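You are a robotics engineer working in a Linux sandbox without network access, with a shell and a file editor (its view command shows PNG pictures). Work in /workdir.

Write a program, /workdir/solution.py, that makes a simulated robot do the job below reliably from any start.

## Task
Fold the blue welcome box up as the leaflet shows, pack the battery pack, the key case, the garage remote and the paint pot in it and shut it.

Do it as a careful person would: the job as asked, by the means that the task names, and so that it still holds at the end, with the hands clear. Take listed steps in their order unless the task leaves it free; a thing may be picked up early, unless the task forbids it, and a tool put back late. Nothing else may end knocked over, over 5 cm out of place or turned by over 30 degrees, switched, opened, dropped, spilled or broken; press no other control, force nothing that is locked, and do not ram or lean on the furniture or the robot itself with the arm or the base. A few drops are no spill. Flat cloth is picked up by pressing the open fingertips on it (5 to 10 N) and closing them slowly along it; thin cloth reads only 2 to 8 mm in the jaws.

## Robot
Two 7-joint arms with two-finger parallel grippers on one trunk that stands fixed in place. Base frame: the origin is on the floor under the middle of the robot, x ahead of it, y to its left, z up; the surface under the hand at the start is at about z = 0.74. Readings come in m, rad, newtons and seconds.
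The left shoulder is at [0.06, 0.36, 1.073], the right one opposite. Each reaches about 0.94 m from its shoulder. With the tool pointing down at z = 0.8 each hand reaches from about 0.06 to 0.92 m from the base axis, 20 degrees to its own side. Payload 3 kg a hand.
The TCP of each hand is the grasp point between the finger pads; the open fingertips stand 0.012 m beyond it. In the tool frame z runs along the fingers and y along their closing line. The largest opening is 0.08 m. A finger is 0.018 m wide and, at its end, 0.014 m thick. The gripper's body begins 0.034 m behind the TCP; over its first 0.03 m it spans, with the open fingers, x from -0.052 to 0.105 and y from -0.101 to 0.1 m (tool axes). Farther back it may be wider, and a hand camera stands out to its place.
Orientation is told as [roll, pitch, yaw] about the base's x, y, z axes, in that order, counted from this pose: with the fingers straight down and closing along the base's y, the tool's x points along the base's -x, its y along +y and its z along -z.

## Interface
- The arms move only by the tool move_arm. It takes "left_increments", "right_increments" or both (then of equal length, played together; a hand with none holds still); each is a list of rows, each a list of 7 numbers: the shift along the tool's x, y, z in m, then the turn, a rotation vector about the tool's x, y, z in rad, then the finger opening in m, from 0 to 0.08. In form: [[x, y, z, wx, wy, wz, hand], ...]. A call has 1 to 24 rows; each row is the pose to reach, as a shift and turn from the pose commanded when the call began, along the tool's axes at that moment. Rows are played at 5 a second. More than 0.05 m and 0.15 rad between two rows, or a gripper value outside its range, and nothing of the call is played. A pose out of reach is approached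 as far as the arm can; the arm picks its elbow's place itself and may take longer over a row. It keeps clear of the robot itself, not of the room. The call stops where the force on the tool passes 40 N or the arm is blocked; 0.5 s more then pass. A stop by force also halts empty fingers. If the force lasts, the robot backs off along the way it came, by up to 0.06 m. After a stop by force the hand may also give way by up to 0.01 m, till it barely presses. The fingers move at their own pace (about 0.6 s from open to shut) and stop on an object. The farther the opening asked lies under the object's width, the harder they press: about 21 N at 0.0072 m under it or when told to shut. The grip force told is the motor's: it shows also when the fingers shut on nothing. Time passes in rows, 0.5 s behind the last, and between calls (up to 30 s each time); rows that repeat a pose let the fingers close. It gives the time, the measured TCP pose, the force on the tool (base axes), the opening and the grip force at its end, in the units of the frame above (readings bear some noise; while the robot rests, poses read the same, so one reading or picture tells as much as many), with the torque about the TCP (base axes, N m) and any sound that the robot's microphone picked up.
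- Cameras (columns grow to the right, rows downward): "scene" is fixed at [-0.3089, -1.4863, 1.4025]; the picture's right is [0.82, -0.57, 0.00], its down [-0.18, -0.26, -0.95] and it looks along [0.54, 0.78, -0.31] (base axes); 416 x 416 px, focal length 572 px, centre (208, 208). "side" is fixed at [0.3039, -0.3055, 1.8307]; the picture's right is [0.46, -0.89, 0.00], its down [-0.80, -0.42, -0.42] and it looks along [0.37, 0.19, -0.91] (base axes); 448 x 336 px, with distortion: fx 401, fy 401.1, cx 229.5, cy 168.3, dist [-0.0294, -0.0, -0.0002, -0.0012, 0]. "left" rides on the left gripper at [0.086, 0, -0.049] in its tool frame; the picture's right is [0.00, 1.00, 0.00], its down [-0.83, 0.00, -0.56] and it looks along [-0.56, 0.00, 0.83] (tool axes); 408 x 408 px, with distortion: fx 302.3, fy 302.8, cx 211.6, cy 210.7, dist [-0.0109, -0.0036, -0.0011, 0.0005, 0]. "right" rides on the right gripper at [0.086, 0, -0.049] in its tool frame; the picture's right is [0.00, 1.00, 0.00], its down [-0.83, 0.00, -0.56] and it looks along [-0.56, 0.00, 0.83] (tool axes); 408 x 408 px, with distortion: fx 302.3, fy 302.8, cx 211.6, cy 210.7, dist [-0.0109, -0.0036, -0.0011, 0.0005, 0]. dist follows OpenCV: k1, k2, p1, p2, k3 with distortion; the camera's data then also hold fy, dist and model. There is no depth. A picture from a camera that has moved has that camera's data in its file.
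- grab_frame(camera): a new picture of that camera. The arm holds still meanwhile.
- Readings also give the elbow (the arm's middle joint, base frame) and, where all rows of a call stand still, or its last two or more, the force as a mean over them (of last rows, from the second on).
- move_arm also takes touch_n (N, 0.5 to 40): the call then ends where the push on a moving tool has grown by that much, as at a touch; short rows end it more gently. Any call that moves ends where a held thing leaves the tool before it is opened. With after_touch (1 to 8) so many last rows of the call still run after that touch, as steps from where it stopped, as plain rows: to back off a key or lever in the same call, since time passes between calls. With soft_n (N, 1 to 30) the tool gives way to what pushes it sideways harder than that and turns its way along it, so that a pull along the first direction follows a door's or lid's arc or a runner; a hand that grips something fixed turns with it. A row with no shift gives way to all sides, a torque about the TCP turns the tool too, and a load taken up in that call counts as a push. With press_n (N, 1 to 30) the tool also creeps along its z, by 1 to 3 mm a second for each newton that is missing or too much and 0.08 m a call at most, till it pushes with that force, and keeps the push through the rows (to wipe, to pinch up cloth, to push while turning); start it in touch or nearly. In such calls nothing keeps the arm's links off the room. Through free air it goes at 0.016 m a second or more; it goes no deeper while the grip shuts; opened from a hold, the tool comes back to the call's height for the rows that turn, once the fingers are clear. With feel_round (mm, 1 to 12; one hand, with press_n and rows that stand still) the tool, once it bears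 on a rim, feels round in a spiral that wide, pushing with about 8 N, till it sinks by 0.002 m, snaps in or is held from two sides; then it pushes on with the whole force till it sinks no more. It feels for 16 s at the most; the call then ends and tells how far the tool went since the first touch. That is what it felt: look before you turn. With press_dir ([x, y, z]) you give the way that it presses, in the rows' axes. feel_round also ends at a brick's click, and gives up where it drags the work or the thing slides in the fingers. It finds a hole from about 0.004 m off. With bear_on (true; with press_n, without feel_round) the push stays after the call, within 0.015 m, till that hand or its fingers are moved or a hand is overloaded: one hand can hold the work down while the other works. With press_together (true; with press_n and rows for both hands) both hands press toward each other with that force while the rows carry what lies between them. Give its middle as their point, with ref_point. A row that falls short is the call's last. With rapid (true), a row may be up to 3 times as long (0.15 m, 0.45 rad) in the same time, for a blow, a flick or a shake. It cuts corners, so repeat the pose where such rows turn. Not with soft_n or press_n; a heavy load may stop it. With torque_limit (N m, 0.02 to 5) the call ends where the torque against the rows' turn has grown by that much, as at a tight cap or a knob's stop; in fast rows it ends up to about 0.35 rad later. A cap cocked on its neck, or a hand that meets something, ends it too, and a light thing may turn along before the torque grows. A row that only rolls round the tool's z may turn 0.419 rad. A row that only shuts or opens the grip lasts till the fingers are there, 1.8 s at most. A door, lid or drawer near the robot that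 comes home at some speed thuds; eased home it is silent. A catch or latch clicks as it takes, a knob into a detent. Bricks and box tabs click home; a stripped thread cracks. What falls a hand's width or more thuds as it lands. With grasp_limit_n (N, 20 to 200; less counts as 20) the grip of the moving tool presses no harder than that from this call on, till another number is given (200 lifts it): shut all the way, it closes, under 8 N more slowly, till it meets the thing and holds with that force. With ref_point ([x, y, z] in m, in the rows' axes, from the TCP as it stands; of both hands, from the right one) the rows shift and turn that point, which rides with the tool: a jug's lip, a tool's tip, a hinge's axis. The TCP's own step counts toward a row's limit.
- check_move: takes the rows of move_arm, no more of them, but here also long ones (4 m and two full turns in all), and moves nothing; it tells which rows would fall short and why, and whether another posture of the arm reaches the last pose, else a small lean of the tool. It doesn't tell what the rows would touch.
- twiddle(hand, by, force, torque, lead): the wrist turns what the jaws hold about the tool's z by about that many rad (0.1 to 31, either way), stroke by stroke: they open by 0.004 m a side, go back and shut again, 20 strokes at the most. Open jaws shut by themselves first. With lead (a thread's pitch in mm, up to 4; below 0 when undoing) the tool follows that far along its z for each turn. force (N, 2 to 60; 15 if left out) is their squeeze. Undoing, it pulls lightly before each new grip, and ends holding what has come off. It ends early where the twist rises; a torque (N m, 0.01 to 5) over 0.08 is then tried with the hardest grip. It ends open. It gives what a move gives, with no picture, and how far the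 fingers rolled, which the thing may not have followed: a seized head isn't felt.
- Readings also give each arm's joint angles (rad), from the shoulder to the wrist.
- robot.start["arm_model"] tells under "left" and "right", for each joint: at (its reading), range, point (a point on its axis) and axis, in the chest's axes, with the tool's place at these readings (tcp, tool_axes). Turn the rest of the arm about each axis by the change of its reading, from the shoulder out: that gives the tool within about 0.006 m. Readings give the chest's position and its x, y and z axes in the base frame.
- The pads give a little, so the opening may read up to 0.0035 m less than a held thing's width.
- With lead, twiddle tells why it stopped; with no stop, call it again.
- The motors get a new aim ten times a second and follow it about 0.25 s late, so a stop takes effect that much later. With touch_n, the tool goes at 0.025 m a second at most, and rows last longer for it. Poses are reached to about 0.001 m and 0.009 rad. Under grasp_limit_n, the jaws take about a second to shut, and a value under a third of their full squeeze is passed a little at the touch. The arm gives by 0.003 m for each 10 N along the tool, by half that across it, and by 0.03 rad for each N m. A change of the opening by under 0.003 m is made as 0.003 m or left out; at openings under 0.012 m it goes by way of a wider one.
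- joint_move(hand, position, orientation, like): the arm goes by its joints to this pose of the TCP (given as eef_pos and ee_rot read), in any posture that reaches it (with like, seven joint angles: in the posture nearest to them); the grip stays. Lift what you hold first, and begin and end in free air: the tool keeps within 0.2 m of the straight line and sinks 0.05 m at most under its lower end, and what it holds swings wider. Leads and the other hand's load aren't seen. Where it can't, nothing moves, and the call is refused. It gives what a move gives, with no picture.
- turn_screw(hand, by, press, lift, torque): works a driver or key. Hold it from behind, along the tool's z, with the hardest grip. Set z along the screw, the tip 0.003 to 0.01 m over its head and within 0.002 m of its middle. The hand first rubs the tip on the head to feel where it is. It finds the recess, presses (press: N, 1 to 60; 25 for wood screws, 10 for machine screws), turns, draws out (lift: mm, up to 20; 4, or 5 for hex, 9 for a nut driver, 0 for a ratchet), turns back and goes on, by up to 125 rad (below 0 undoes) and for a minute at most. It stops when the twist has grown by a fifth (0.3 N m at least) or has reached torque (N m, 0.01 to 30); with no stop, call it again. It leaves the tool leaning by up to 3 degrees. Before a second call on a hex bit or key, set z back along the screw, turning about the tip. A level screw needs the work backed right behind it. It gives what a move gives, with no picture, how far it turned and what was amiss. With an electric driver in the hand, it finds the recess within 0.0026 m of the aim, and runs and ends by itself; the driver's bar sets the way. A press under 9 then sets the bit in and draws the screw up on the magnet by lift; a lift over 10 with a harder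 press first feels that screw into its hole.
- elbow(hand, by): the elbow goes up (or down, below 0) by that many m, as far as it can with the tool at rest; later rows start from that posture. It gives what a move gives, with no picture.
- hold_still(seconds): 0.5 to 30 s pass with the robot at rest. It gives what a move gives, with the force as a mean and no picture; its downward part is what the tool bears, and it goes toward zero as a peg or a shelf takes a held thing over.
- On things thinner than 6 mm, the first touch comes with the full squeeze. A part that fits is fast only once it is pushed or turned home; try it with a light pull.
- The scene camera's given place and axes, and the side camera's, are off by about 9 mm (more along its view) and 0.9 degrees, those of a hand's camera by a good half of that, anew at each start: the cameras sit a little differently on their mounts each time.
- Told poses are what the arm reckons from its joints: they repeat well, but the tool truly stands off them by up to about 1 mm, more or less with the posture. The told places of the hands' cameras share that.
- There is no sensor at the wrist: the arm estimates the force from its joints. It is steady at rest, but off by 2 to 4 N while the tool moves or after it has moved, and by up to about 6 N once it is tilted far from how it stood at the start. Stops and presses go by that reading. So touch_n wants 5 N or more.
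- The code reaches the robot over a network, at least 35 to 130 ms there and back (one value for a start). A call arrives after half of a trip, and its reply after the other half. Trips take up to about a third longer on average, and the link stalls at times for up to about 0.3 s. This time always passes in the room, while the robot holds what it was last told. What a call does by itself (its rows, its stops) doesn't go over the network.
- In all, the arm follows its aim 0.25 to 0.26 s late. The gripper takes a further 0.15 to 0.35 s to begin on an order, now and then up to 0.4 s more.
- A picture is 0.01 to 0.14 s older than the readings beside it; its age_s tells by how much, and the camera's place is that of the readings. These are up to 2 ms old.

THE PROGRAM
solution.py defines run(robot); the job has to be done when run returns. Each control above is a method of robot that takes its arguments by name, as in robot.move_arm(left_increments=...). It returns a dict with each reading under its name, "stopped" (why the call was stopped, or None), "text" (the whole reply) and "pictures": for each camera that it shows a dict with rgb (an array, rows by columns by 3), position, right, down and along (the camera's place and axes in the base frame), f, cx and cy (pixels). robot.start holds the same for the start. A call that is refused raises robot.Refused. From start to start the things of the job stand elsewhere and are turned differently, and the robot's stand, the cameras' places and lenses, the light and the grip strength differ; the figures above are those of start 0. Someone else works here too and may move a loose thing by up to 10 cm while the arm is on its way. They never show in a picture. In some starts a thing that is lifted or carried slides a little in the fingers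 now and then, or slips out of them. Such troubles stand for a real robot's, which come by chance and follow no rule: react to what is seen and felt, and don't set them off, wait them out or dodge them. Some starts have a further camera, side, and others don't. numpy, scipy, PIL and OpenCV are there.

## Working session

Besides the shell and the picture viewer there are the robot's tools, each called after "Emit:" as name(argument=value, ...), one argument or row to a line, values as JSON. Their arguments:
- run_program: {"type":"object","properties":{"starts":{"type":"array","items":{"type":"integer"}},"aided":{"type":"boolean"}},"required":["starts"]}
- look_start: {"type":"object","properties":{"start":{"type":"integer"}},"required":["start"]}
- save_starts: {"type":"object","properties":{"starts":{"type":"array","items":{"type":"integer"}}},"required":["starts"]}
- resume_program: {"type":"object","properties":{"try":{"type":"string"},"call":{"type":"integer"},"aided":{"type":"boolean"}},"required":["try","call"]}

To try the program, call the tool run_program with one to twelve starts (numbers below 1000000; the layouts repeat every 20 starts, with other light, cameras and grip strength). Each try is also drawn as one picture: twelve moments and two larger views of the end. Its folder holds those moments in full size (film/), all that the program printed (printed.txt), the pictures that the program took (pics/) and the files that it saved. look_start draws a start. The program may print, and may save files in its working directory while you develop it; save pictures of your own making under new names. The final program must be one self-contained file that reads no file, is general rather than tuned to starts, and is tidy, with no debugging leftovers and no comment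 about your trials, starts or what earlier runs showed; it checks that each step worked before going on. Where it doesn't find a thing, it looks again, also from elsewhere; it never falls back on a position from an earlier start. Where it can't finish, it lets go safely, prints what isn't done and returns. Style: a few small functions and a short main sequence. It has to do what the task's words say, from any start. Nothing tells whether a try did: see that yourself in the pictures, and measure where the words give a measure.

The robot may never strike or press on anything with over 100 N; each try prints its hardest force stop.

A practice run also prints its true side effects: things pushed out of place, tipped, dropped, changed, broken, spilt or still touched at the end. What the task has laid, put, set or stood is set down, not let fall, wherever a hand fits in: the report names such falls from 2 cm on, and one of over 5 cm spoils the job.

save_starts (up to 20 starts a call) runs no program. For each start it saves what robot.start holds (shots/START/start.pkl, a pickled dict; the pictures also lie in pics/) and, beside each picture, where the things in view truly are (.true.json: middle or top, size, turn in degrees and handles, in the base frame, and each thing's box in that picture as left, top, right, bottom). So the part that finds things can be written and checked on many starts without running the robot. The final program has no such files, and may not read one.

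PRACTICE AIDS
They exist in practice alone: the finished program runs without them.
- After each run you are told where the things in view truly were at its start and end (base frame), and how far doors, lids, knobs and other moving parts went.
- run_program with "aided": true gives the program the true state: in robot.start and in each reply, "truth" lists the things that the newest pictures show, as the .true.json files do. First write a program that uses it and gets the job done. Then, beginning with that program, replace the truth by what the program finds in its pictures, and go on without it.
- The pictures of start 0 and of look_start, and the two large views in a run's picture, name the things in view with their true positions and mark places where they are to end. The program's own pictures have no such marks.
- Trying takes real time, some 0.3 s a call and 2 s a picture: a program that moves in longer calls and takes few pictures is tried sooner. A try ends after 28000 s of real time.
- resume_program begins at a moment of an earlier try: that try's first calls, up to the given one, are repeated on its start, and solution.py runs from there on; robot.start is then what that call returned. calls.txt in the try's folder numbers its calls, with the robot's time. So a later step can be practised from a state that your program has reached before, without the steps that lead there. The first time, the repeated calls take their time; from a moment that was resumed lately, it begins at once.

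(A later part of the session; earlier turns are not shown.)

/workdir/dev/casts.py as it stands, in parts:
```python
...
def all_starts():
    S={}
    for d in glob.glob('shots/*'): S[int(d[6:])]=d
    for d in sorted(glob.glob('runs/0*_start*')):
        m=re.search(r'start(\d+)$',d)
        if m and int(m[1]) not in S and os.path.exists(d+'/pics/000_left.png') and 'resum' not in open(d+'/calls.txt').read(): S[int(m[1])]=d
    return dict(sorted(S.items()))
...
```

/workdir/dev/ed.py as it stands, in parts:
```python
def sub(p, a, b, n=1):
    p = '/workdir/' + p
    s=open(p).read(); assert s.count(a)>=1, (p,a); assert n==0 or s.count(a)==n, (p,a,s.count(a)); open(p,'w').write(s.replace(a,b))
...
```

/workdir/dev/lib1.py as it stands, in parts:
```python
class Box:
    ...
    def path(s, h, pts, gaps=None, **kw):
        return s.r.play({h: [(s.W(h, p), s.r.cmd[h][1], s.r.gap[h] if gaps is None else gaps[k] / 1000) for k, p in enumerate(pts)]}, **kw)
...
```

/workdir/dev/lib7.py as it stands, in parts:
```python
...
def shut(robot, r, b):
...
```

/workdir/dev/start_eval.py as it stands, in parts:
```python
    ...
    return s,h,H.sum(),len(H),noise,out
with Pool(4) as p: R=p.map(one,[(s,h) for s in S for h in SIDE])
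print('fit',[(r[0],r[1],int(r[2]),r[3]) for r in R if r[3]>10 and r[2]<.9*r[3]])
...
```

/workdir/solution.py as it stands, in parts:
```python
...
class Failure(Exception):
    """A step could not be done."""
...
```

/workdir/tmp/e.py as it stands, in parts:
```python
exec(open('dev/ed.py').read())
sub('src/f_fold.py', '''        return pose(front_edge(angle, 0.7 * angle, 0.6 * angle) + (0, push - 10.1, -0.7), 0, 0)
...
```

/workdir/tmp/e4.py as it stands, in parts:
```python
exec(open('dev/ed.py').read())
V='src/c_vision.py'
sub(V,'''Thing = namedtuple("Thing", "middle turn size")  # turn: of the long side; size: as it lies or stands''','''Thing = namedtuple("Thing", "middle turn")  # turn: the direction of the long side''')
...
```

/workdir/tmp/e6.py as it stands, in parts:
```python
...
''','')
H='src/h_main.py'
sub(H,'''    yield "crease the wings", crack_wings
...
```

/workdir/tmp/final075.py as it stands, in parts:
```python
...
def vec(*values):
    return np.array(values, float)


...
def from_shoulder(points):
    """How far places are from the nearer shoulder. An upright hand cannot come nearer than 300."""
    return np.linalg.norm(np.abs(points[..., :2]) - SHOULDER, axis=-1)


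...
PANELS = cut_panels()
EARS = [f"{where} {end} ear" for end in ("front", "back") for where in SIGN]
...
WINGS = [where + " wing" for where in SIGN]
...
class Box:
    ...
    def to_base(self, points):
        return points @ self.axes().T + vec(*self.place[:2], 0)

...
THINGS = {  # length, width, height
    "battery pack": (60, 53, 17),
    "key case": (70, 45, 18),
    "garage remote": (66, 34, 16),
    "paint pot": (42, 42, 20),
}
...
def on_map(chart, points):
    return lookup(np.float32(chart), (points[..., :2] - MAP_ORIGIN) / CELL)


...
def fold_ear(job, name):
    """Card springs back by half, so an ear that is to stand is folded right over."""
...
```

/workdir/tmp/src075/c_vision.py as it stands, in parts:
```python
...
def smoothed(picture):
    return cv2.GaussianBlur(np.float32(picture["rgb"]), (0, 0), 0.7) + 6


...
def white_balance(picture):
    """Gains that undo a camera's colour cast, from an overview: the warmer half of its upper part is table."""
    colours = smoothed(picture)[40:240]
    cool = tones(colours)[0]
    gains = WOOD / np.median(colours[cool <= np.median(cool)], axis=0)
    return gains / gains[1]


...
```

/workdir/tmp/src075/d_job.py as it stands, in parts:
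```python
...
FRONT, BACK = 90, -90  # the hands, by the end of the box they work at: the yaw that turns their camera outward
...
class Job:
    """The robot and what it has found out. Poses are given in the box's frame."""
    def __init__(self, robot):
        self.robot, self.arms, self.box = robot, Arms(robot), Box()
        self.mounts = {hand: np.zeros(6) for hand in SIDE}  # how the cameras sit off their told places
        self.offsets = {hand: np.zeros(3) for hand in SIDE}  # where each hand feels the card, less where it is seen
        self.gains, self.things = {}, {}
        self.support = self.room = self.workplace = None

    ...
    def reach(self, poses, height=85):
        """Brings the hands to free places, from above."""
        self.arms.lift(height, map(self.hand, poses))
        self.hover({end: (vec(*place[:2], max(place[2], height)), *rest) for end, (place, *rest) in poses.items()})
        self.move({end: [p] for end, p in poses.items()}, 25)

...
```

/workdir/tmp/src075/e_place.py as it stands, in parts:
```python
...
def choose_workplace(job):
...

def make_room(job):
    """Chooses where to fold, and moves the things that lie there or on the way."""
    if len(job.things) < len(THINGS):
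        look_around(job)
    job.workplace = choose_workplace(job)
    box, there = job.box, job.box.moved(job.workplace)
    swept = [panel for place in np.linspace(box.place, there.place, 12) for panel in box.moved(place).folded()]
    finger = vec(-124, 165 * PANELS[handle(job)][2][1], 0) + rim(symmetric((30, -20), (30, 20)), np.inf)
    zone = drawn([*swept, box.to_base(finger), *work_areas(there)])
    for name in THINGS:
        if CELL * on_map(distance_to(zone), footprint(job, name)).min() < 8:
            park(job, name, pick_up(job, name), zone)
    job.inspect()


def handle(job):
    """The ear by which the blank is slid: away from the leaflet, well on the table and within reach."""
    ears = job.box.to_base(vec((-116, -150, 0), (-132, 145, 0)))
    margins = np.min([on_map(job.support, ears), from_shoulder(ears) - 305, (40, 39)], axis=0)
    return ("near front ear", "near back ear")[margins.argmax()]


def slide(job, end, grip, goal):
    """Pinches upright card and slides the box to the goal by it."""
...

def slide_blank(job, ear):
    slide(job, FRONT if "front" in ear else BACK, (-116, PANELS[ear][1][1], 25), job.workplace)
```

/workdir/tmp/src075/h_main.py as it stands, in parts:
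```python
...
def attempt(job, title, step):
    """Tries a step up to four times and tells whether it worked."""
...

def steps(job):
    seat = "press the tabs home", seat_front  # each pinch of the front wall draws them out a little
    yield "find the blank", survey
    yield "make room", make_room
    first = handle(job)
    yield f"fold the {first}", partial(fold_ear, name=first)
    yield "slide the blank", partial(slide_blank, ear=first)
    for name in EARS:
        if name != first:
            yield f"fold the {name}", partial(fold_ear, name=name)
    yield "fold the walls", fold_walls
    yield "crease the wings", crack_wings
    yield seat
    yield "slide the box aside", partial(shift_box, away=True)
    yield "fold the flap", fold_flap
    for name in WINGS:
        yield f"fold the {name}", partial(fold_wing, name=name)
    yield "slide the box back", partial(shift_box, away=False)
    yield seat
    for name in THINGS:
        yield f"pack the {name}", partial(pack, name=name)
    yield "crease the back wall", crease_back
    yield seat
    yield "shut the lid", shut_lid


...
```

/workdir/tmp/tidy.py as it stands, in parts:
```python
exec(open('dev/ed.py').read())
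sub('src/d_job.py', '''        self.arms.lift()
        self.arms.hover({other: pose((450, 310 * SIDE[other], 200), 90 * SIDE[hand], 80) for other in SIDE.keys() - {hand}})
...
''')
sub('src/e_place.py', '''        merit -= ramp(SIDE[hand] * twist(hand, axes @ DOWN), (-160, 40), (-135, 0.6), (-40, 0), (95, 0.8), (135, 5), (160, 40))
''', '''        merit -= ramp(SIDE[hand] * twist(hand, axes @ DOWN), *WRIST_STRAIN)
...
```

```bash
cd /workdir; python - <<'E'
import cv2
for s in (50,67):
    for c in ('left','right'): print(s,c,cv2.imread(f'shots/{s}/pics/000_{c}.png').reshape(-1,3).mean(0).round())
E
cat src/b_box.py; cat dev/mock.py
```

```text
50 left [ 91. 110. 138.]
50 right [145. 138. 130.]
67 left [125. 135. 139.]
67 right [250. 249. 238.]


# ---------------------------------------------------------------- the box


def symmetric(*corners):
    return [*corners, *[(-x, y) for x, y in corners[::-1]]]


def cut_panels():
    """name: (parent, point on the crease, way from the crease outward, corners), on the flat blank."""
    panels = {
        "bottom": (None, (0, 0), Y, symmetric((93, -98), (93, 98))),
        "front wall": ("bottom", (0, -96.5), -Y, symmetric((93, -96.5), (93, -146))),
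        "wall top": ("front wall", (0, -144.5), -Y, symmetric((88.5, -144.5), (88.5, -152.9))),
        "inner wall": ("wall top", (0, -151.4), -Y, symmetric((89, -151.4), (86.1, -198.3))),
        "back wall": ("bottom", (0, 96.5), Y, symmetric((93, 96.5), (93, 146))),
        "lid": ("back wall", (0, 144.6), Y, symmetric((88.5, 144.6), (88.5, 328.5))),
        "flap": ("lid", (0, 327.5), Y, symmetric((82.6, 327.5), (70.6, 367.8))),
    }
    for where, sign in SIGN.items():
        for name, parent, (x, y), way, corners in (
            ("tab", "inner wall", (50, -199), -Y, [(33, -198), (35, -201.3), (66, -201.3), (68, -198)]),
            ("side", "bottom", (91.5, 0), sign * X, [(91.5, -94.6), (139.9, -94.6), (139.9, 94.6), (91.5, 94.6)]),
            ("front ear", where + " side", (112, -93.2), -Y,
             [(95, -93.2), (95, -153.6), (128, -153.6), (138, -133.7), (138, -93.2)]),
            ("back ear", where + " side", (132, 93.1), Y,
             [(95, 93.1), (138, 93.1), (138, 128.3), (128, 148.6), (95, 148.6)]),
            ("wing", "lid", (87, 296), sign * X,
             [(87, 149.4), (100, 154.7), (110, 165), (118, 177), (127.4, 195), (127.4, 305.6), (87, 322)]),
        ):
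            panels[f"{where} {name}"] = parent, (sign * x, y), way, [(sign * a, b) for a, b in corners]
    return panels


def rim(corners, spacing):
    """Points along the edges of a polygon that lies on the table."""
    lines = zip(np.array(corners), np.roll(corners, 1, axis=0))
    flat = np.vstack([np.linspace(a, b, 1 + int(np.linalg.norm(b - a) / spacing), False) for a, b in lines])
    return np.c_[flat, np.full(len(flat), CARD / 2)]


CARD = 3.0
SIGN = {"near": -1, "far": 1}
PANELS = cut_panels()
EARS = [f"{where} {end} ear" for end in ("front", "back") for where in SIGN]
WALLS = ["near side", "far side", "front wall"]
WINGS = [where + " wing" for where in SIGN]
CORNERS = {name: rim(panel[3], np.inf) for name, panel in PANELS.items()}
EDGES = {name: rim(panel[3], 5) for name, panel in PANELS.items()}


class Box:
    """Where the box lies and how far it is folded. Its x points away from the robot and its y to the lid."""

    def __init__(self):
        self.place = np.zeros(3)  # x, y, yaw
        self.lid_side = 1  # 1 with the lid to the robot's left, else -1
        self.angles = dict.fromkeys(PANELS, 0.0)
        self.locked = ()  # creases that can no longer move

    def axes(self):
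        return rot(Z, self.place[2]) * [1, self.lid_side, 1]

    def to_base(self, points):
        return points @ self.axes().T + vec(*self.place[:2], 0)

    def moved(self, place):
        other = copy(self)
        other.place = place
        return other

    def folded(self, points=CORNERS, eye=1000 * Z):
        """Where the given points of each panel now are in the base frame, on the face that the eye sees."""
        frames, result = {None: (self.axes(), vec(*self.place[:2], 0))}, []
        for name, (parent, crease, way, _) in PANELS.items():
            (axes, origin), pivot = frames[parent], vec(*crease, CARD / 2)
            turned, hinge = axes @ rot((way[1], -way[0], 0), self.angles[name]), origin + axes @ pivot
            frames[name] = turned, hinge - turned @ pivot
            face = CARD / 2 * np.clip((eye - hinge) @ turned[:, 2] / 10, -1, 1)
            result.append(hinge + (points[name] - pivot + face * Z) @ turned.T)
        return result
import re, glob, sys
src = ''.join(open(f).read() for f in sorted(glob.glob('/workdir/src/*.py')))
exec(re.sub(r'raise Failure\(.*', 'pass', src)); exec(open('/workdir/dev/kin.py').read())
def balls(h, q):
    p, R, P, A = fk(h, q); P = 1000 * P; p = 1000 * p; W, s, f = P[5], -A[5] * np.sign(np.cross(P[6] - P[5], -R[:, 2]) @ -A[5]), A[4] * np.sign(A[4] @ (P[3] - P[5]))
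    L = [(W - 12 * s, W + 88 * s, 44), (W + 90 * s, W + 200 * f + 50 * s, 32), (W + 230 * f, W + 340 * f, 57), (P[3] - 50 * A[3], P[3] + 50 * A[3], 60),
         (p - 110 * R[:, 2], p - 245 * R[:, 2], 45), (p - 70 * R[:, 2] - 70 * R[:, 1], p - 70 * R[:, 2] + 70 * R[:, 1], 32)]
    return np.vstack([np.c_[np.linspace(a, b, 8), [r] * 8] for a, b, r in L])
class Mock:
    Refused = KeyError
    def __init__(s):
        s.q = {h: np.array(START[h + '_joint angles']) for h in SIDE}; s.g = {h: .08 for h in SIDE}; s.start = s.reply(); s.clear()
    def clear(s): s.gap, s.wall, s.j4, s.j6, s.j5, s.n, s.j7 = (999, ''), 0, 0, 9, 0, 0, 9
    def tip(s, h):
        p, R = fk(h, s.q[h])[:2]; R = Rotation.from_matrix(R).as_matrix(); return 1000 * p + (0, 0, 333) + 12 * R[:, 2], R
    def reply(s):
        r = dict(stopped=None, text='')
        for h in SIDE:
            p, R = s.tip(h); r.update({h + '_eef_pos': (p - 12 * R[:, 2] + 740 * Z) / 1000, h + '_ee_rot': Rotation.from_matrix(R @ DOWN).as_euler('xyz'), h + '_finger_gap': max(s.g[h], .009), h + '_joint angles': s.q[h].copy(), h + '_force': (0, 0, 30)})
        return r
    def move_arm(s, **kw):
        rows = {h: kw[h + '_increments'] for h in SIDE if h + '_increments' in kw}; base = {h: s.tip(h) for h in rows}
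        for i in range(len(next(iter(rows.values())))):
            for h in rows:
                r = np.array(rows[h][i]); p, R = base[h]; R2 = R @ Rotation.from_rotvec(r[3:6]).as_matrix(); s.g[h] = r[6]
                goal = p - 12 * R[:, 2] + R @ r[:3] * 1000 + 12 * R2[:, 2], R2; now = s.tip(h)
                s.q[h] = line(h, s.q[h], now, goal, 1 + int(np.linalg.norm(goal[0] - now[0]) / 14 + 20 * np.abs(R2 - now[1]).max()))
                q = s.q[h]; s.j4 = max(s.j4, q[3]); s.j6 = min(s.j6, q[5]); s.j5 = max(s.j5, q[4], key=abs); s.j7 = min(s.j7, 2.077 - q[6], q[6] + 3.648)
            A, B = (balls(h, s.q[h]) for h in SIDE); D = np.linalg.norm(A[:, None, :3] - B[:, :3], axis=2) - A[:, 3:] - B[:, 3]; D[40:, 40:] = 999
            s.gap = min(s.gap, (D.min(), '%d%d' % (D.argmin() // 48 // 8, D.argmin() % 48 // 8))); s.wall = max(s.wall, (A[:, 1] + A[:, 3]).max())
        return s.reply()
    def joint_move(s, hand, like, **kw):
        s.q[hand] = ik(hand, like, *s.tip(hand), n=12); s.n += 1; return s.reply()
    def line(s): return '%4d/%s w%d %s%.2f %5.2f %4.1f%s' % (*s.gap, s.wall, '!' if s.j4 > 3 else ' ', s.j4, s.j6, s.j5, '7' if s.j7 < .1 else ' ')
Job.look = lambda self, hand: None
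def inspect_(self, expected=(), ends=(FRONT, BACK)): self.box.angles.update(expected); self.close_view(ends)
Job.inspect = inspect_
_press = Job.press
def press_(self, *a, **k):
    _press(self, *a, **k)
    for o in self.offsets.values(): o[:] = 0
Job.press = press_
def dry(place, side=1, only=''):
    m = Mock(); job = Job(m); job.box.place = job.workplace = vec(*place); job.box.lid_side = side; job.close_view(); out = {}
    S = [(n, partial(fold_ear, name=n)) for n in EARS] + [('walls', fold_walls), ('crack', crack_wings)] + [('aside', partial(shift_box, away=True)), ('flap', fold_flap)] + [(n, partial(fold_wing, name=n)) for n in WINGS] + [('return', partial(shift_box, away=False))] + [('back', crease_back), ('shut', shut_lid)]
    job.box.angles.update(dict.fromkeys(WINGS, 8))
    for n, f in S:
        if re.search(only, n): m.clear(); f(job); out[n] = m.line()
    return out
def table(places, only=''):
    from multiprocessing import Pool
    with Pool(4) as p: R = p.starmap(dry, [(p[:3], p[3] if len(p) > 3 else 1, only) for p in places])
    print(' ' * 9, *['%-31s' % (p,) for p in places])
    for n in R[0]: print('%-9s' % ''.join(w[:3] for w in n.split()), *[r[n] + '|' for r in R])
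```

```bash
cd /workdir && python - <<'E'
exec(open('dev/ed.py').read())
p='src/h_main.py'; s=open(p).read(); s=s[:s.index('def steps(job):')]+'''def each(verb, names, step):
    return [(f"{verb} the {name}", partial(step, name=name)) for name in names]


SEAT = "press the tabs home", seat_front  # each pinch of the front wall draws them out a little
STEPS = [
    ("find the blank", survey),
    ("make room", make_room),
    ("slide the blank", slide_blank),
    *each("fold", EARS, fold_ear),
    ("fold the walls", fold_walls),
    ("crease the wings", crack_wings),
    SEAT,
    ("slide the box aside", partial(shift_box, away=True)),
    ("fold the flap", fold_flap),
    *each("fold", WINGS, fold_wing),
    ("slide the box back", partial(shift_box, away=False)),
    SEAT,
    *each("pack", THINGS, pack),
    ("crease the back wall", crease_back),
    SEAT,
    ("shut the lid", shut_lid),
]


def run(robot):
    job = Job(robot)
    for done, (title, step) in enumerate(STEPS):
        if not attempt(job, title, step):
            print("Not done:", ", ".join(dict(STEPS[done:])))
            return
    print("The box is folded, packed and shut.")
'''
open(p,'w').write(s)
p='src/e_place.py'
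sub(p,'''def handle(job):
    """The ear by which the blank is slid: away from the leaflet, well on the table and within reach."""
    ears = job.box.to_base(vec((-116, -150, 0), (-132, 145, 0)))
    margins = np.min([on_map(job.support, ears), from_shoulder(ears) - 305, (40, 39)], axis=0)
    return ("near front ear", "near back ear")[margins.argmax()]


''','')
sub(p,'def make_room(job):','''def choose_handle(job):
    """The ear by which the blank is slid: away from the leaflet, well on the table and within reach."""
    ears = job.box.to_base(vec((-116, -150, 0), (-132, 145, 0)))
    margins = np.min([on_map(job.support, ears), from_shoulder(ears) - 305, (40, 39)], axis=0)
    return ("near front ear", "near back ear")[margins.argmax()]


def make_room(job):''')
sub(p,'    job.workplace = choose_workplace(job)\n','    job.workplace, job.handle = choose_workplace(job), choose_handle(job)\n')
sub(p,'PANELS[handle(job)]','PANELS[job.handle]')
sub(p,'''def slide_blank(job, ear):
    slide(job, FRONT if "front" in ear else BACK, (-116, PANELS[ear][1][1], 25), job.workplace)''','''def slide_blank(job):
    fold_ear(job, job.handle)
    slide(job, FRONT if "front" in job.handle else BACK, (-116, PANELS[job.handle][1][1], 25), job.workplace)''')
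sub('src/d_job.py','self.support = self.room = self.workplace = None','self.support = self.room = self.workplace = self.handle = None')
E
./build.sh final; python -c "import solution; print(len(solution.STEPS))"
```

```text
23
```

Emit:
save_starts(
  starts=[2000,2001,2002,2003,2004,2005,2006,2007,2008,2009,2010,2011,2012,2013,2014,2015,2016,2017,2018,2019],
)

```text
shots/2000: start.pkl, pics/000_scene.true.json, pics/000_right.true.json, pics/000_left.true.json, pics/000_side.true.json
shots/2001: start.pkl, pics/000_scene.true.json, pics/000_right.true.json, pics/000_left.true.json, pics/000_side.true.json
shots/2002: start.pkl, pics/000_scene.true.json, pics/000_right.true.json, pics/000_left.true.json, pics/000_side.true.json
shots/2003: start.pkl, pics/000_scene.true.json, pics/000_right.true.json, pics/000_left.true.json, pics/000_side.true.json
shots/2004: start.pkl, pics/000_scene.true.json, pics/000_right.true.json, pics/000_left.true.json, pics/000_side.true.json
shots/2005: start.pkl, pics/000_scene.true.json, pics/000_right.true.json, pics/000_left.true.json, pics/000_side.true.json
shots/2006: start.pkl, pics/000_scene.true.json, pics/000_right.true.json, pics/000_left.true.json, pics/000_side.true.json
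shots/2007: start.pkl, pics/000_scene.true.json, pics/000_right.true.json, pics/000_left.true.json, pics/000_side.true.json
shots/2008: start.pkl, pics/000_scene.true.json, pics/000_right.true.json, pics/000_left.true.json, pics/000_side.true.json
shots/2009: start.pkl, pics/000_scene.true.json, pics/000_right.true.json, pics/000_left.true.json, pics/000_side.true.json
shots/2010: start.pkl, pics/000_scene.true.json, pics/000_right.true.json, pics/000_left.true.json, pics/000_side.true.json
shots/2011: start.pkl, pics/000_scene.true.json, pics/000_right.true.json, pics/000_left.true.json, pics/000_side.true.json
shots/2012: start.pkl, pics/000_scene.true.json, pics/000_right.true.json, pics/000_left.true.json, pics/000_side.true.json
shots/2013: start.pkl, pics/000_scene.true.json, pics/000_right.true.json, pics/000_left.true.json, pics/000_side.true.json
shots/2014: start.pkl, pics/000_scene.true.json, pics/000_right.true.json, pics/000_left.true.json, pics/000_side.true.json
shots/2015: start.pkl, pics/000_scene.true.json, pics/000_right.true.json, pics/000_left.true.json, pics/000_side.true.json
shots/2016: start.pkl, pics/000_scene.true.json, pics/000_right.true.json, pics/000_left.true.json, pics/000_side.true.json
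shots/2017: start.pkl, pics/000_scene.true.json, pics/000_right.true.json, pics/000_left.true.json, pics/000_side.true.json
shots/2018: start.pkl, pics/000_scene.true.json, pics/000_right.true.json, pics/000_left.true.json, pics/000_side.true.json
shots/2019: start.pkl, pics/000_scene.true.json, pics/000_right.true.json, pics/000_left.true.json, pics/000_side.true.json
```

Emit:
save_starts(
  starts=[2020,2021,2022,2023,2024,2025,2026,2027,2028,2029,2030,2031,2032,2033,2034,2035,2036,2037,2038,2039],
)

```text
shots/2020: start.pkl, pics/000_scene.true.json, pics/000_right.true.json, pics/000_left.true.json, pics/000_side.true.json
shots/2021: start.pkl, pics/000_scene.true.json, pics/000_right.true.json, pics/000_left.true.json, pics/000_side.true.json
shots/2022: start.pkl, pics/000_scene.true.json, pics/000_right.true.json, pics/000_left.true.json, pics/000_side.true.json
shots/2023: start.pkl, pics/000_scene.true.json, pics/000_right.true.json, pics/000_left.true.json, pics/000_side.true.json
shots/2024: start.pkl, pics/000_scene.true.json, pics/000_right.true.json, pics/000_left.true.json, pics/000_side.true.json
shots/2025: start.pkl, pics/000_scene.true.json, pics/000_right.true.json, pics/000_left.true.json, pics/000_side.true.json
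shots/2026: start.pkl, pics/000_scene.true.json, pics/000_right.true.json, pics/000_left.true.json, pics/000_side.true.json
shots/2027: start.pkl, pics/000_scene.true.json, pics/000_right.true.json, pics/000_left.true.json, pics/000_side.true.json
shots/2028: start.pkl, pics/000_scene.true.json, pics/000_right.true.json, pics/000_left.true.json, pics/000_side.true.json
shots/2029: start.pkl, pics/000_scene.true.json, pics/000_right.true.json, pics/000_left.true.json, pics/000_side.true.json
shots/2030: start.pkl, pics/000_scene.true.json, pics/000_right.true.json, pics/000_left.true.json, pics/000_side.true.json
shots/2031: start.pkl, pics/000_scene.true.json, pics/000_right.true.json, pics/000_left.true.json, pics/000_side.true.json
shots/2032: start.pkl, pics/000_scene.true.json, pics/000_right.true.json, pics/000_left.true.json, pics/000_side.true.json
shots/2033: start.pkl, pics/000_scene.true.json, pics/000_right.true.json, pics/000_left.true.json, pics/000_side.true.json
shots/2034: start.pkl, pics/000_scene.true.json, pics/000_right.true.json, pics/000_left.true.json, pics/000_side.true.json
shots/2035: start.pkl, pics/000_scene.true.json, pics/000_right.true.json, pics/000_left.true.json, pics/000_side.true.json
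shots/2036: start.pkl, pics/000_scene.true.json, pics/000_right.true.json, pics/000_left.true.json, pics/000_side.true.json
shots/2037: start.pkl, pics/000_scene.true.json, pics/000_right.true.json, pics/000_left.true.json, pics/000_side.true.json
shots/2038: start.pkl, pics/000_scene.true.json, pics/000_right.true.json, pics/000_left.true.json, pics/000_side.true.json
shots/2039: start.pkl, pics/000_scene.true.json, pics/000_right.true.json, pics/000_left.true.json, pics/000_side.true.json
```

Emit:
save_starts(
  starts=[2040,2041,2042,2043,2044,2045,2046,2047,2048,2049,2050,2051,2052,2053,2054,2055,2056,2057,2058,2059],
)

```text
shots/2040: start.pkl, pics/000_scene.true.json, pics/000_right.true.json, pics/000_left.true.json, pics/000_side.true.json
shots/2041: start.pkl, pics/000_scene.true.json, pics/000_right.true.json, pics/000_left.true.json, pics/000_side.true.json
shots/2042: start.pkl, pics/000_scene.true.json, pics/000_right.true.json, pics/000_left.true.json, pics/000_side.true.json
shots/2043: start.pkl, pics/000_scene.true.json, pics/000_right.true.json, pics/000_left.true.json, pics/000_side.true.json
shots/2044: start.pkl, pics/000_scene.true.json, pics/000_right.true.json, pics/000_left.true.json, pics/000_side.true.json
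shots/2045: start.pkl, pics/000_scene.true.json, pics/000_right.true.json, pics/000_left.true.json, pics/000_side.true.json
shots/2046: start.pkl, pics/000_scene.true.json, pics/000_right.true.json, pics/000_left.true.json, pics/000_side.true.json
shots/2047: start.pkl, pics/000_scene.true.json, pics/000_right.true.json, pics/000_left.true.json, pics/000_side.true.json
shots/2048: start.pkl, pics/000_scene.true.json, pics/000_right.true.json, pics/000_left.true.json, pics/000_side.true.json
shots/2049: start.pkl, pics/000_scene.true.json, pics/000_right.true.json, pics/000_left.true.json, pics/000_side.true.json
shots/2050: start.pkl, pics/000_scene.true.json, pics/000_right.true.json, pics/000_left.true.json, pics/000_side.true.json
shots/2051: start.pkl, pics/000_scene.true.json, pics/000_right.true.json, pics/000_left.true.json, pics/000_side.true.json
shots/2052: start.pkl, pics/000_scene.true.json, pics/000_right.true.json, pics/000_left.true.json, pics/000_side.true.json
shots/2053: start.pkl, pics/000_scene.true.json, pics/000_right.true.json, pics/000_left.true.json, pics/000_side.true.json
shots/2054: start.pkl, pics/000_scene.true.json, pics/000_right.true.json, pics/000_left.true.json, pics/000_side.true.json
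shots/2055: start.pkl, pics/000_scene.true.json, pics/000_right.true.json, pics/000_left.true.json, pics/000_side.true.json
shots/2056: start.pkl, pics/000_scene.true.json, pics/000_right.true.json, pics/000_left.true.json, pics/000_side.true.json
shots/2057: start.pkl, pics/000_scene.true.json, pics/000_right.true.json, pics/000_left.true.json, pics/000_side.true.json
shots/2058: start.pkl, pics/000_scene.true.json, pics/000_right.true.json, pics/000_left.true.json, pics/000_side.true.json
shots/2059: start.pkl, pics/000_scene.true.json, pics/000_right.true.json, pics/000_left.true.json, pics/000_side.true.json
```

Emit:
save_starts(
  starts=[2060,2061,2062,2063,2064,2065,2066,2067,2068,2069,2070,2071,2072,2073,2074,2075,2076,2077,2078,2079],
)

```text
shots/2060: start.pkl, pics/000_scene.true.json, pics/000_right.true.json, pics/000_left.true.json, pics/000_side.true.json
shots/2061: start.pkl, pics/000_scene.true.json, pics/000_right.true.json, pics/000_left.true.json, pics/000_side.true.json
shots/2062: start.pkl, pics/000_scene.true.json, pics/000_right.true.json, pics/000_left.true.json, pics/000_side.true.json
shots/2063: start.pkl, pics/000_scene.true.json, pics/000_right.true.json, pics/000_left.true.json, pics/000_side.true.json
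shots/2064: start.pkl, pics/000_scene.true.json, pics/000_right.true.json, pics/000_left.true.json, pics/000_side.true.json
shots/2065: start.pkl, pics/000_scene.true.json, pics/000_right.true.json, pics/000_left.true.json, pics/000_side.true.json
shots/2066: start.pkl, pics/000_scene.true.json, pics/000_right.true.json, pics/000_left.true.json, pics/000_side.true.json
shots/2067: start.pkl, pics/000_scene.true.json, pics/000_right.true.json, pics/000_left.true.json, pics/000_side.true.json
shots/2068: start.pkl, pics/000_scene.true.json, pics/000_right.true.json, pics/000_left.true.json, pics/000_side.true.json
shots/2069: start.pkl, pics/000_scene.true.json, pics/000_right.true.json, pics/000_left.true.json, pics/000_side.true.json
shots/2070: start.pkl, pics/000_scene.true.json, pics/000_right.true.json, pics/000_left.true.json, pics/000_side.true.json
shots/2071: start.pkl, pics/000_scene.true.json, pics/000_right.true.json, pics/000_left.true.json, pics/000_side.true.json
shots/2072: start.pkl, pics/000_scene.true.json, pics/000_right.true.json, pics/000_left.true.json, pics/000_side.true.json
shots/2073: start.pkl, pics/000_scene.true.json, pics/000_right.true.json, pics/000_left.true.json, pics/000_side.true.json
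shots/2074: start.pkl, pics/000_scene.true.json, pics/000_right.true.json, pics/000_left.true.json, pics/000_side.true.json
shots/2075: start.pkl, pics/000_scene.true.json, pics/000_right.true.json, pics/000_left.true.json, pics/000_side.true.json
shots/2076: start.pkl, pics/000_scene.true.json, pics/000_right.true.json, pics/000_left.true.json, pics/000_side.true.json
shots/2077: start.pkl, pics/000_scene.true.json, pics/000_right.true.json, pics/000_left.true.json, pics/000_side.true.json
shots/2078: start.pkl, pics/000_scene.true.json, pics/000_right.true.json, pics/000_left.true.json, pics/000_side.true.json
shots/2079: start.pkl, pics/000_scene.true.json, pics/000_right.true.json, pics/000_left.true.json, pics/000_side.true.json
```

Emit:
save_starts(
  starts=[2080,2081,2082,2083,2084,2085,2086,2087,2088,2089,2090,2091,2092,2093,2094,2095,2096,2097,2098,2099],
)

```text
shots/2080: start.pkl, pics/000_scene.true.json, pics/000_right.true.json, pics/000_left.true.json, pics/000_side.true.json
shots/2081: start.pkl, pics/000_scene.true.json, pics/000_right.true.json, pics/000_left.true.json, pics/000_side.true.json
shots/2082: start.pkl, pics/000_scene.true.json, pics/000_right.true.json, pics/000_left.true.json, pics/000_side.true.json
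shots/2083: start.pkl, pics/000_scene.true.json, pics/000_right.true.json, pics/000_left.true.json, pics/000_side.true.json
shots/2084: start.pkl, pics/000_scene.true.json, pics/000_right.true.json, pics/000_left.true.json, pics/000_side.true.json
shots/2085: start.pkl, pics/000_scene.true.json, pics/000_right.true.json, pics/000_left.true.json, pics/000_side.true.json
shots/2086: start.pkl, pics/000_scene.true.json, pics/000_right.true.json, pics/000_left.true.json, pics/000_side.true.json
shots/2087: start.pkl, pics/000_scene.true.json, pics/000_right.true.json, pics/000_left.true.json, pics/000_side.true.json
shots/2088: start.pkl, pics/000_scene.true.json, pics/000_right.true.json, pics/000_left.true.json, pics/000_side.true.json
shots/2089: start.pkl, pics/000_scene.true.json, pics/000_right.true.json, pics/000_left.true.json, pics/000_side.true.json
shots/2090: start.pkl, pics/000_scene.true.json, pics/000_right.true.json, pics/000_left.true.json, pics/000_side.true.json
shots/2091: start.pkl, pics/000_scene.true.json, pics/000_right.true.json, pics/000_left.true.json, pics/000_side.true.json
shots/2092: start.pkl, pics/000_scene.true.json, pics/000_right.true.json, pics/000_left.true.json, pics/000_side.true.json
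shots/2093: start.pkl, pics/000_scene.true.json, pics/000_right.true.json, pics/000_left.true.json, pics/000_side.true.json
shots/2094: start.pkl, pics/000_scene.true.json, pics/000_right.true.json, pics/000_left.true.json, pics/000_side.true.json
shots/2095: start.pkl, pics/000_scene.true.json, pics/000_right.true.json, pics/000_left.true.json, pics/000_side.true.json
shots/2096: start.pkl, pics/000_scene.true.json, pics/000_right.true.json, pics/000_left.true.json, pics/000_side.true.json
shots/2097: start.pkl, pics/000_scene.true.json, pics/000_right.true.json, pics/000_left.true.json, pics/000_side.true.json
shots/2098: start.pkl, pics/000_scene.true.json, pics/000_right.true.json, pics/000_left.true.json, pics/000_side.true.json
shots/2099: start.pkl, pics/000_scene.true.json, pics/000_right.true.json, pics/000_left.true.json, pics/000_side.true.json
```

```bash
cd /workdir && cat > dev/bright.py <<'E'
exec(open('dev/casts.py').read().split("if __name__")[0])
S=all_starts(); R=[]
for s,d in S.items():
    for c in ('left','right','scene','side'):
        if os.path.exists(f'{d}/pics/000_{c}.png'):
            im=cv2.imread(f'{d}/pics/000_{c}.png'); m=im.reshape(-1,3).mean(0); R.append((c,s,int(np.median(im)),round(float(np.log(m[0]/m[2])),2)))
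for c in ('left','right','scene','side'):
    Q=[r[1:] for r in R if r[0]==c]; print(c,len(Q))
    for k in (1,2): Q.sort(key=lambda r:r[k]); print('   ',[(q[0],q[k]) for q in Q[:3]+[Q[len(Q)//2]]+Q[-3:]])
E
python dev/bright.py
```

```text
left 271
    [(35, 100), (2088, 100), (2022, 101), (1026, 128), (1022, 174), (2032, 177), (4, 183)]
    [(50, -0.41), (2074, -0.41), (1046, -0.35), (1029, -0.05), (1028, 0.24), (1071, 0.27), (2, 0.28)]
right 271
    [(2066, 98), (1046, 108), (1043, 109), (1099, 154), (1083, 199), (2005, 208), (67, 255)]
    [(2027, -0.31), (1047, -0.3), (1019, -0.3), (1004, -0.08), (1013, 0.2), (2053, 0.23), (2093, 0.25)]
scene 271
    [(61, 84), (4, 100), (2048, 102), (35, 152), (66, 204), (47, 207), (2024, 232)]
    [(2087, -0.36), (2076, -0.27), (1069, -0.27), (1061, -0.08), (1066, 0.08), (1040, 0.08), (0, 0.11)]
side 271
    [(2094, 96), (39, 102), (1082, 102), (1052, 137), (2071, 185), (1018, 188), (53, 191)]
    [(1000, -0.2), (2058, -0.19), (2015, -0.19), (2064, -0.04), (2079, 0.1), (2078, 0.12), (1004, 0.14)]
```

```bash
cd /workdir && python - <<'E'
exec(open('dev/ed.py').read())
sub('src/c_vision.py','''    colours = smoothed(picture)[40:240]
''','''    colours = smoothed(picture)[40:240]
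    if np.median(colours) > 255:
        raise Failure("a hand's camera shows little but white")
''')
E
./build.sh final; sed -i 's/for s in S for h in SIDE/for s in S if s>=2000 for h in SIDE/' dev/start_eval.py; python dev/start_eval.py; cp solution.py tmp/final081.py; cp -r src tmp/src081; md5sum solution.py
```

```text
fit []
noise [0.   0.44 0.78 1.11 1.22 1.33] [(2085, 'right'), (2015, 'left'), (2020, 'left'), (2028, 'right'), (2037, 'left')]
224 12 [(2005, 'right', 'garage remote', -1), (2012, 'left', 'battery pack', -1), (2016, 'right', 'key case', 171), (2016, 'right', 'garage remote', -1), (2043, 'right', 'garage remote', -1), (2044, 'right', 'garage remote', -1), (2072, 'left', 'garage remote', -1), (2076, 'left', 'battery pack', -1), (2079, 'right', 'key case', 323), (2079, 'right', 'garage remote', -1), (2089, 'right', 'garage remote', -1), (2092, 'right', 'garage remote', -1)]
c5980fa2d9c97dd3881cc6fcb272f20a  solution.py
```

Emit:
run_program(
  starts=[67,71,72,73,74,75,76,77,78,79,80,87],
)

```text
start 67: the program ran to its end; ended at 6 s after 12 calls; force stops 0; side effects: none; picture: runs/087_start67/film.png
truly, at the start (base frame, m): blue welcome box middle [0.459, -0.01, 0.741], turned 19.0 degrees; battery pack middle [0.46, 0.401, 0.748], turned -21.0 degrees; blue welcome box inside top [0.458, -0.009, 0.743], turned 19.0 degrees; key case middle [0.446, -0.398, 0.749], turned -136.0 degrees; garage remote middle [0.717, -0.285, 0.748], turned -100.0 degrees; paint pot middle [0.631, 0.151, 0.75], turned 167.0 degrees; blue welcome box right back ear middle [0.528, 0.141, 0.741], turned to 0.0 degrees (shut 90.0, open 0.0); blue welcome box right lid wing middle [0.48, 0.251, 0.741], turned to 0.0 degrees (shut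 90.0, open 0.0); blue welcome box inner wall middle [0.517, -0.175, 0.741], turned to 0.0 degrees (shut 90.0, open 0.0); blue welcome box wall top middle [0.508, -0.15, 0.741], turned to -0.0 degrees (shut 90.0, open 0.0); blue welcome box front wall middle [0.499, -0.124, 0.741], turned to -0.0 degrees (shut 90.0, open 0.0); leaflet middle [0.792, 0.065, 0.873], turned -96.0 degrees; blue welcome box right side middle [0.568, 0.028, 0.741], turned to 0.0 degrees (shut 90.0, open 0.0); blue welcome box back wall middle [0.419, 0.104, 0.741], turned to -0.0 degrees (shut 90.0, open 0.0); blue welcome box lid middle [0.381, 0.213, 0.741], turned to 0.0 degrees (shut 90.0, open 0.0); blue welcome box left front ear middle [0.39, -0.164, 0.741], turned to -0.0 degrees (shut 90.0, open 0.0)
truly, at the end (base frame, m): blue welcome box middle [0.459, -0.01, 0.741], turned 19.0 degrees; battery pack middle [0.46, 0.401, 0.748], turned -21.0 degrees; blue welcome box inside top [0.458, -0.009, 0.743], turned 19.0 degrees; key case middle [0.446, -0.398, 0.749], turned -136.0 degrees; garage remote middle [0.717, -0.285, 0.748], turned -100.0 degrees; paint pot middle [0.631, 0.151, 0.75], turned 167.0 degrees
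truly, parts that move: blue welcome box right back ear turns from 90 (shut) to 0 (open) degrees: 0 at the start, 0 to 0 on the way, 0 at the end; blue welcome box right lid wing turns from 90 (shut) to 0 (open) degrees: 0 at the start, 0 to 0 on the way, 0 at the end; blue welcome box inner wall turns from 90 (shut) to 0 (open) degrees: 0 at the start, 0 to 0 on the way, 0 at the end; blue welcome box wall top turns from 90 (shut) to 0 (open) degrees: -0 at the start, -0 to -0 on the way, -0 at the end; blue welcome box front wall turns from 90 (shut) to 0 (open) degrees: -0 at the start, -0 to -0 on the way, -0 at the end; blue welcome box right side turns from 90 (shut) to 0 (open) degrees: 0 at the start, 0 to 0 on the way, 0 at the end; blue welcome box back wall turns from 90 (shut) to 0 (open) degrees: -0 at the start, -0 to -0 on the way, -0 at the end; blue welcome box lid turns from 90 (shut) to 0 (open) degrees: 0 at the start, 0 to 0 on the way, 0 at the end
Could not find the blank: a hand's camera shows little but white.
Could not find the blank: a hand's camera shows little but white.
Could not find the blank: a hand's camera shows little but white.
Could not find the blank: a hand's camera shows little but white.
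Not done: find the blank, make room, slide the blank, fold the near front ear, fold the far front ear, fold the near back ear, fold the far back ear, fold the walls, crease the wings, press the tabs home, slide the box aside, fold the flap, fold the near wing, fold the far wing, slide the box back, pack the battery pack, pack the key case, pack the garage remote, pack the paint pot, crease the back wall, shut the lid

start 71: the program ran to its end; ended at 737 s after 488 calls; force stops 0; side effects: none; picture: runs/087_start71/film.png
truly, at the start (base frame, m): blue welcome box middle [0.555, 0.02, 0.741], turned 5.0 degrees; battery pack middle [0.566, 0.461, 0.748], turned -48.0 degrees; blue welcome box inside top [0.554, 0.021, 0.743], turned 5.0 degrees; key case middle [0.608, -0.233, 0.749], turned 119.0 degrees; garage remote middle [0.592, -0.393, 0.748], turned -24.0 degrees; paint pot middle [0.704, 0.388, 0.75], turned 135.0 degrees; blue welcome box inner wall middle [0.571, -0.155, 0.741], turned to 0.0 degrees (shut 90.0, open 0.0); blue welcome box wall top middle [0.569, -0.128, 0.741], turned to -0.0 degrees (shut 90.0, open 0.0); blue welcome box front wall middle [0.566, -0.1, 0.741], turned to -0.0 degrees (shut 90.0, open 0.0); blue welcome box left front ear middle [0.451, -0.113, 0.741], turned to -0.0 degrees (shut 90.0, open 0.0); blue welcome box lid middle [0.532, 0.255, 0.741], turned to 0.0 degrees (shut 90.0, open 0.0); blue welcome box right front ear middle [0.681, -0.091, 0.741], turned to -0.0 degrees (shut 90.0, open 0.0); blue welcome box lid flap middle [0.522, 0.365, 0.741], turned to 0.0 degrees (shut 90.0, open 0.0); blue welcome box right lid wing middle [0.637, 0.268, 0.741], turned to 0.0 degrees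 (shut 90.0, open 0.0); blue welcome box left lid wing middle [0.426, 0.248, 0.741], turned to 0.0 degrees (shut 90.0, open 0.0); blue welcome box back wall middle [0.543, 0.14, 0.741], turned to -0.0 degrees (shut 90.0, open 0.0)
truly, at the end (base frame, m): blue welcome box middle [0.53, -0.004, 0.741], turned 0.0 degrees; battery pack middle [0.499, 0.038, 0.751], turned -90.0 degrees; blue welcome box inside top [0.53, -0.003, 0.743], turned 0.0 degrees; key case middle [0.566, -0.04, 0.752], turned 90.0 degrees; garage remote middle [0.569, 0.038, 0.751], turned 0.0 degrees; paint pot middle [0.494, -0.041, 0.753], turned 135.0 degrees; blue welcome box wall top middle [0.53, -0.098, 0.79], turned to 88.7 degrees (shut 90.0, open 0.0); blue welcome box front wall middle [0.53, -0.101, 0.766], turned to 89.4 degrees (shut 90.0, open 0.0); blue welcome box inner wall middle [0.53, -0.094, 0.766], turned to 90.5 degrees (shut 90.0, open 0.0); blue welcome box lid flap middle [0.53, -0.09, 0.768], turned to 86.4 degrees (shut 90.0, open 0.0); blue welcome box left front ear middle [0.468, -0.098, 0.766], turned to 89.6 degrees (shut 90.0, open 0.0); blue welcome box right front ear middle [0.593, -0.098, 0.766], turned to 89.6 degrees (shut 90.0, open 0.0); blue welcome box lid middle [0.53, 0.003, 0.788], turned to 93.3 degrees (shut 90.0, open 0.0); blue welcome box left lid wing middle [0.443, 0.0, 0.769], turned to 90.6 degrees (shut 90.0, open 0.0); blue welcome box right lid wing middle [0.617, 0.0, 0.769], turned to 90.6 degrees (shut 90.0, open 0.0); blue welcome box left side middle [0.438, -0.004, 0.766], turned to 89.3 degrees (shut 90.0, open 0.0)
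truly, parts that move: blue welcome box inner wall turns from 90 (shut) to 0 (open) degrees: 0 at the start, -1.5 to 108.9 on the way, 90.5 at the end; blue welcome box wall top turns from 90 (shut) to 0 (open) degrees: -0 at the start, -0 to 94.2 on the way, 88.7 at the end; blue welcome box front wall turns from 90 (shut) to 0 (open) degrees: -0 at the start, -0.1 to 90.7 on the way, 89.4 at the end; blue welcome box left front ear turns from 90 (shut) to 0 (open) degrees: -0 at the start, -0 to 169.3 on the way, 89.6 at the end; blue welcome box lid turns from 90 (shut) to 0 (open) degrees: 0 at the start, -2.4 to 93.3 on the way, 93.3 at the end; blue welcome box right front ear turns from 90 (shut) to 0 (open) degrees: -0 at the start, -0 to 168.8 on the way, 89.6 at the end; blue welcome box lid flap turns from 90 (shut) to 0 (open) degrees: 0 at the start, 0 to 111.1 on the way, 86.4 at the end; blue welcome box right lid wing turns from 90 (shut) to 0 (open) degrees: 0 at the start, 0 to 172 on the way, 90.6 at the end
The box is folded, packed and shut.

start 72: the program ran to its end; ended at 736 s after 479 calls; force stops 0; side effects: none; picture: runs/087_start72/film.png
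truly, at the start (base frame, m): blue welcome box middle [0.522, -0.104, 0.741], turned -12.0 degrees; battery pack middle [0.579, 0.457, 0.748], turned -167.0 degrees; blue welcome box inside top [0.523, -0.102, 0.743], turned -12.0 degrees; key case middle [0.592, -0.489, 0.749], turned 64.0 degrees; garage remote middle [0.724, -0.079, 0.748], turned -170.0 degrees; paint pot middle [0.605, 0.335, 0.75], turned -120.0 degrees; blue welcome box front wall middle [0.498, -0.222, 0.741], turned to -0.0 degrees (shut 90.0, open 0.0); blue welcome box wall top middle [0.492, -0.249, 0.741], turned to -0.0 degrees (shut 90.0, open 0.0); blue welcome box inner wall middle [0.487, -0.275, 0.741], turned to 0.0 degrees (shut 90.0, open 0.0); blue welcome box lid flap middle [0.593, 0.236, 0.741], turned to 0.0 degrees (shut 90.0, open 0.0); blue welcome box right front ear middle [0.611, -0.247, 0.741], turned to -0.0 degrees (shut 90.0, open 0.0); blue welcome box lid middle [0.57, 0.128, 0.741], turned to 0.0 degrees (shut 90.0, open 0.0); blue welcome box right lid wing middle [0.675, 0.109, 0.741], turned to 0.0 degrees (shut 90.0, open 0.0); blue welcome box right side middle [0.636, -0.127, 0.741], turned to 0.0 degrees (shut 90.0, open 0.0); blue welcome box left front ear middle [0.384, -0.2, 0.741], turned to -0.0 degrees (shut 90.0, open 0.0); blue welcome box left lid wing middle [0.467, 0.152, 0.741], turned to 0.0 degrees (shut 90.0, open 0.0)
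truly, at the end (base frame, m): blue welcome box middle [0.52, -0.046, 0.741], turned 0.0 degrees; blue welcome box inside top [0.52, -0.044, 0.743], turned 0.0 degrees; key case middle [0.554, -0.083, 0.752], turned 89.0 degrees; garage remote middle [0.56, -0.004, 0.751], turned -1.0 degrees; blue welcome box wall top middle [0.52, -0.139, 0.79], turned to 88.2 degrees (shut 90.0, open 0.0); blue welcome box front wall middle [0.52, -0.143, 0.766], turned to 89.4 degrees (shut 90.0, open 0.0); blue welcome box inner wall middle [0.52, -0.136, 0.766], turned to 90.9 degrees (shut 90.0, open 0.0); blue welcome box lid flap middle [0.52, -0.131, 0.768], turned to 86.5 degrees (shut 90.0, open 0.0); blue welcome box left front ear middle [0.458, -0.139, 0.766], turned to 89.6 degrees (shut 90.0, open 0.0); blue welcome box lid middle [0.52, -0.039, 0.789], turned to 93.1 degrees (shut 90.0, open 0.0); blue welcome box right lid wing middle [0.607, -0.042, 0.77], turned to 90.5 degrees (shut 90.0, open 0.0); blue welcome box left lid wing middle [0.434, -0.042, 0.77], turned to 90.2 degrees (shut 90.0, open 0.0); blue welcome box right side middle [0.612, -0.046, 0.766], turned to 89.3 degrees (shut 90.0, open 0.0); blue welcome box left side middle [0.429, -0.046, 0.766], turned to 89.3 degrees (shut 90.0, open 0.0); blue welcome box back wall middle [0.521, 0.052, 0.766], turned to 87.4 degrees (shut 90.0, open 0.0); blue welcome box right back ear middle [0.586, 0.047, 0.766], turned to 89.5 degrees (shut 90.0, open 0.0)
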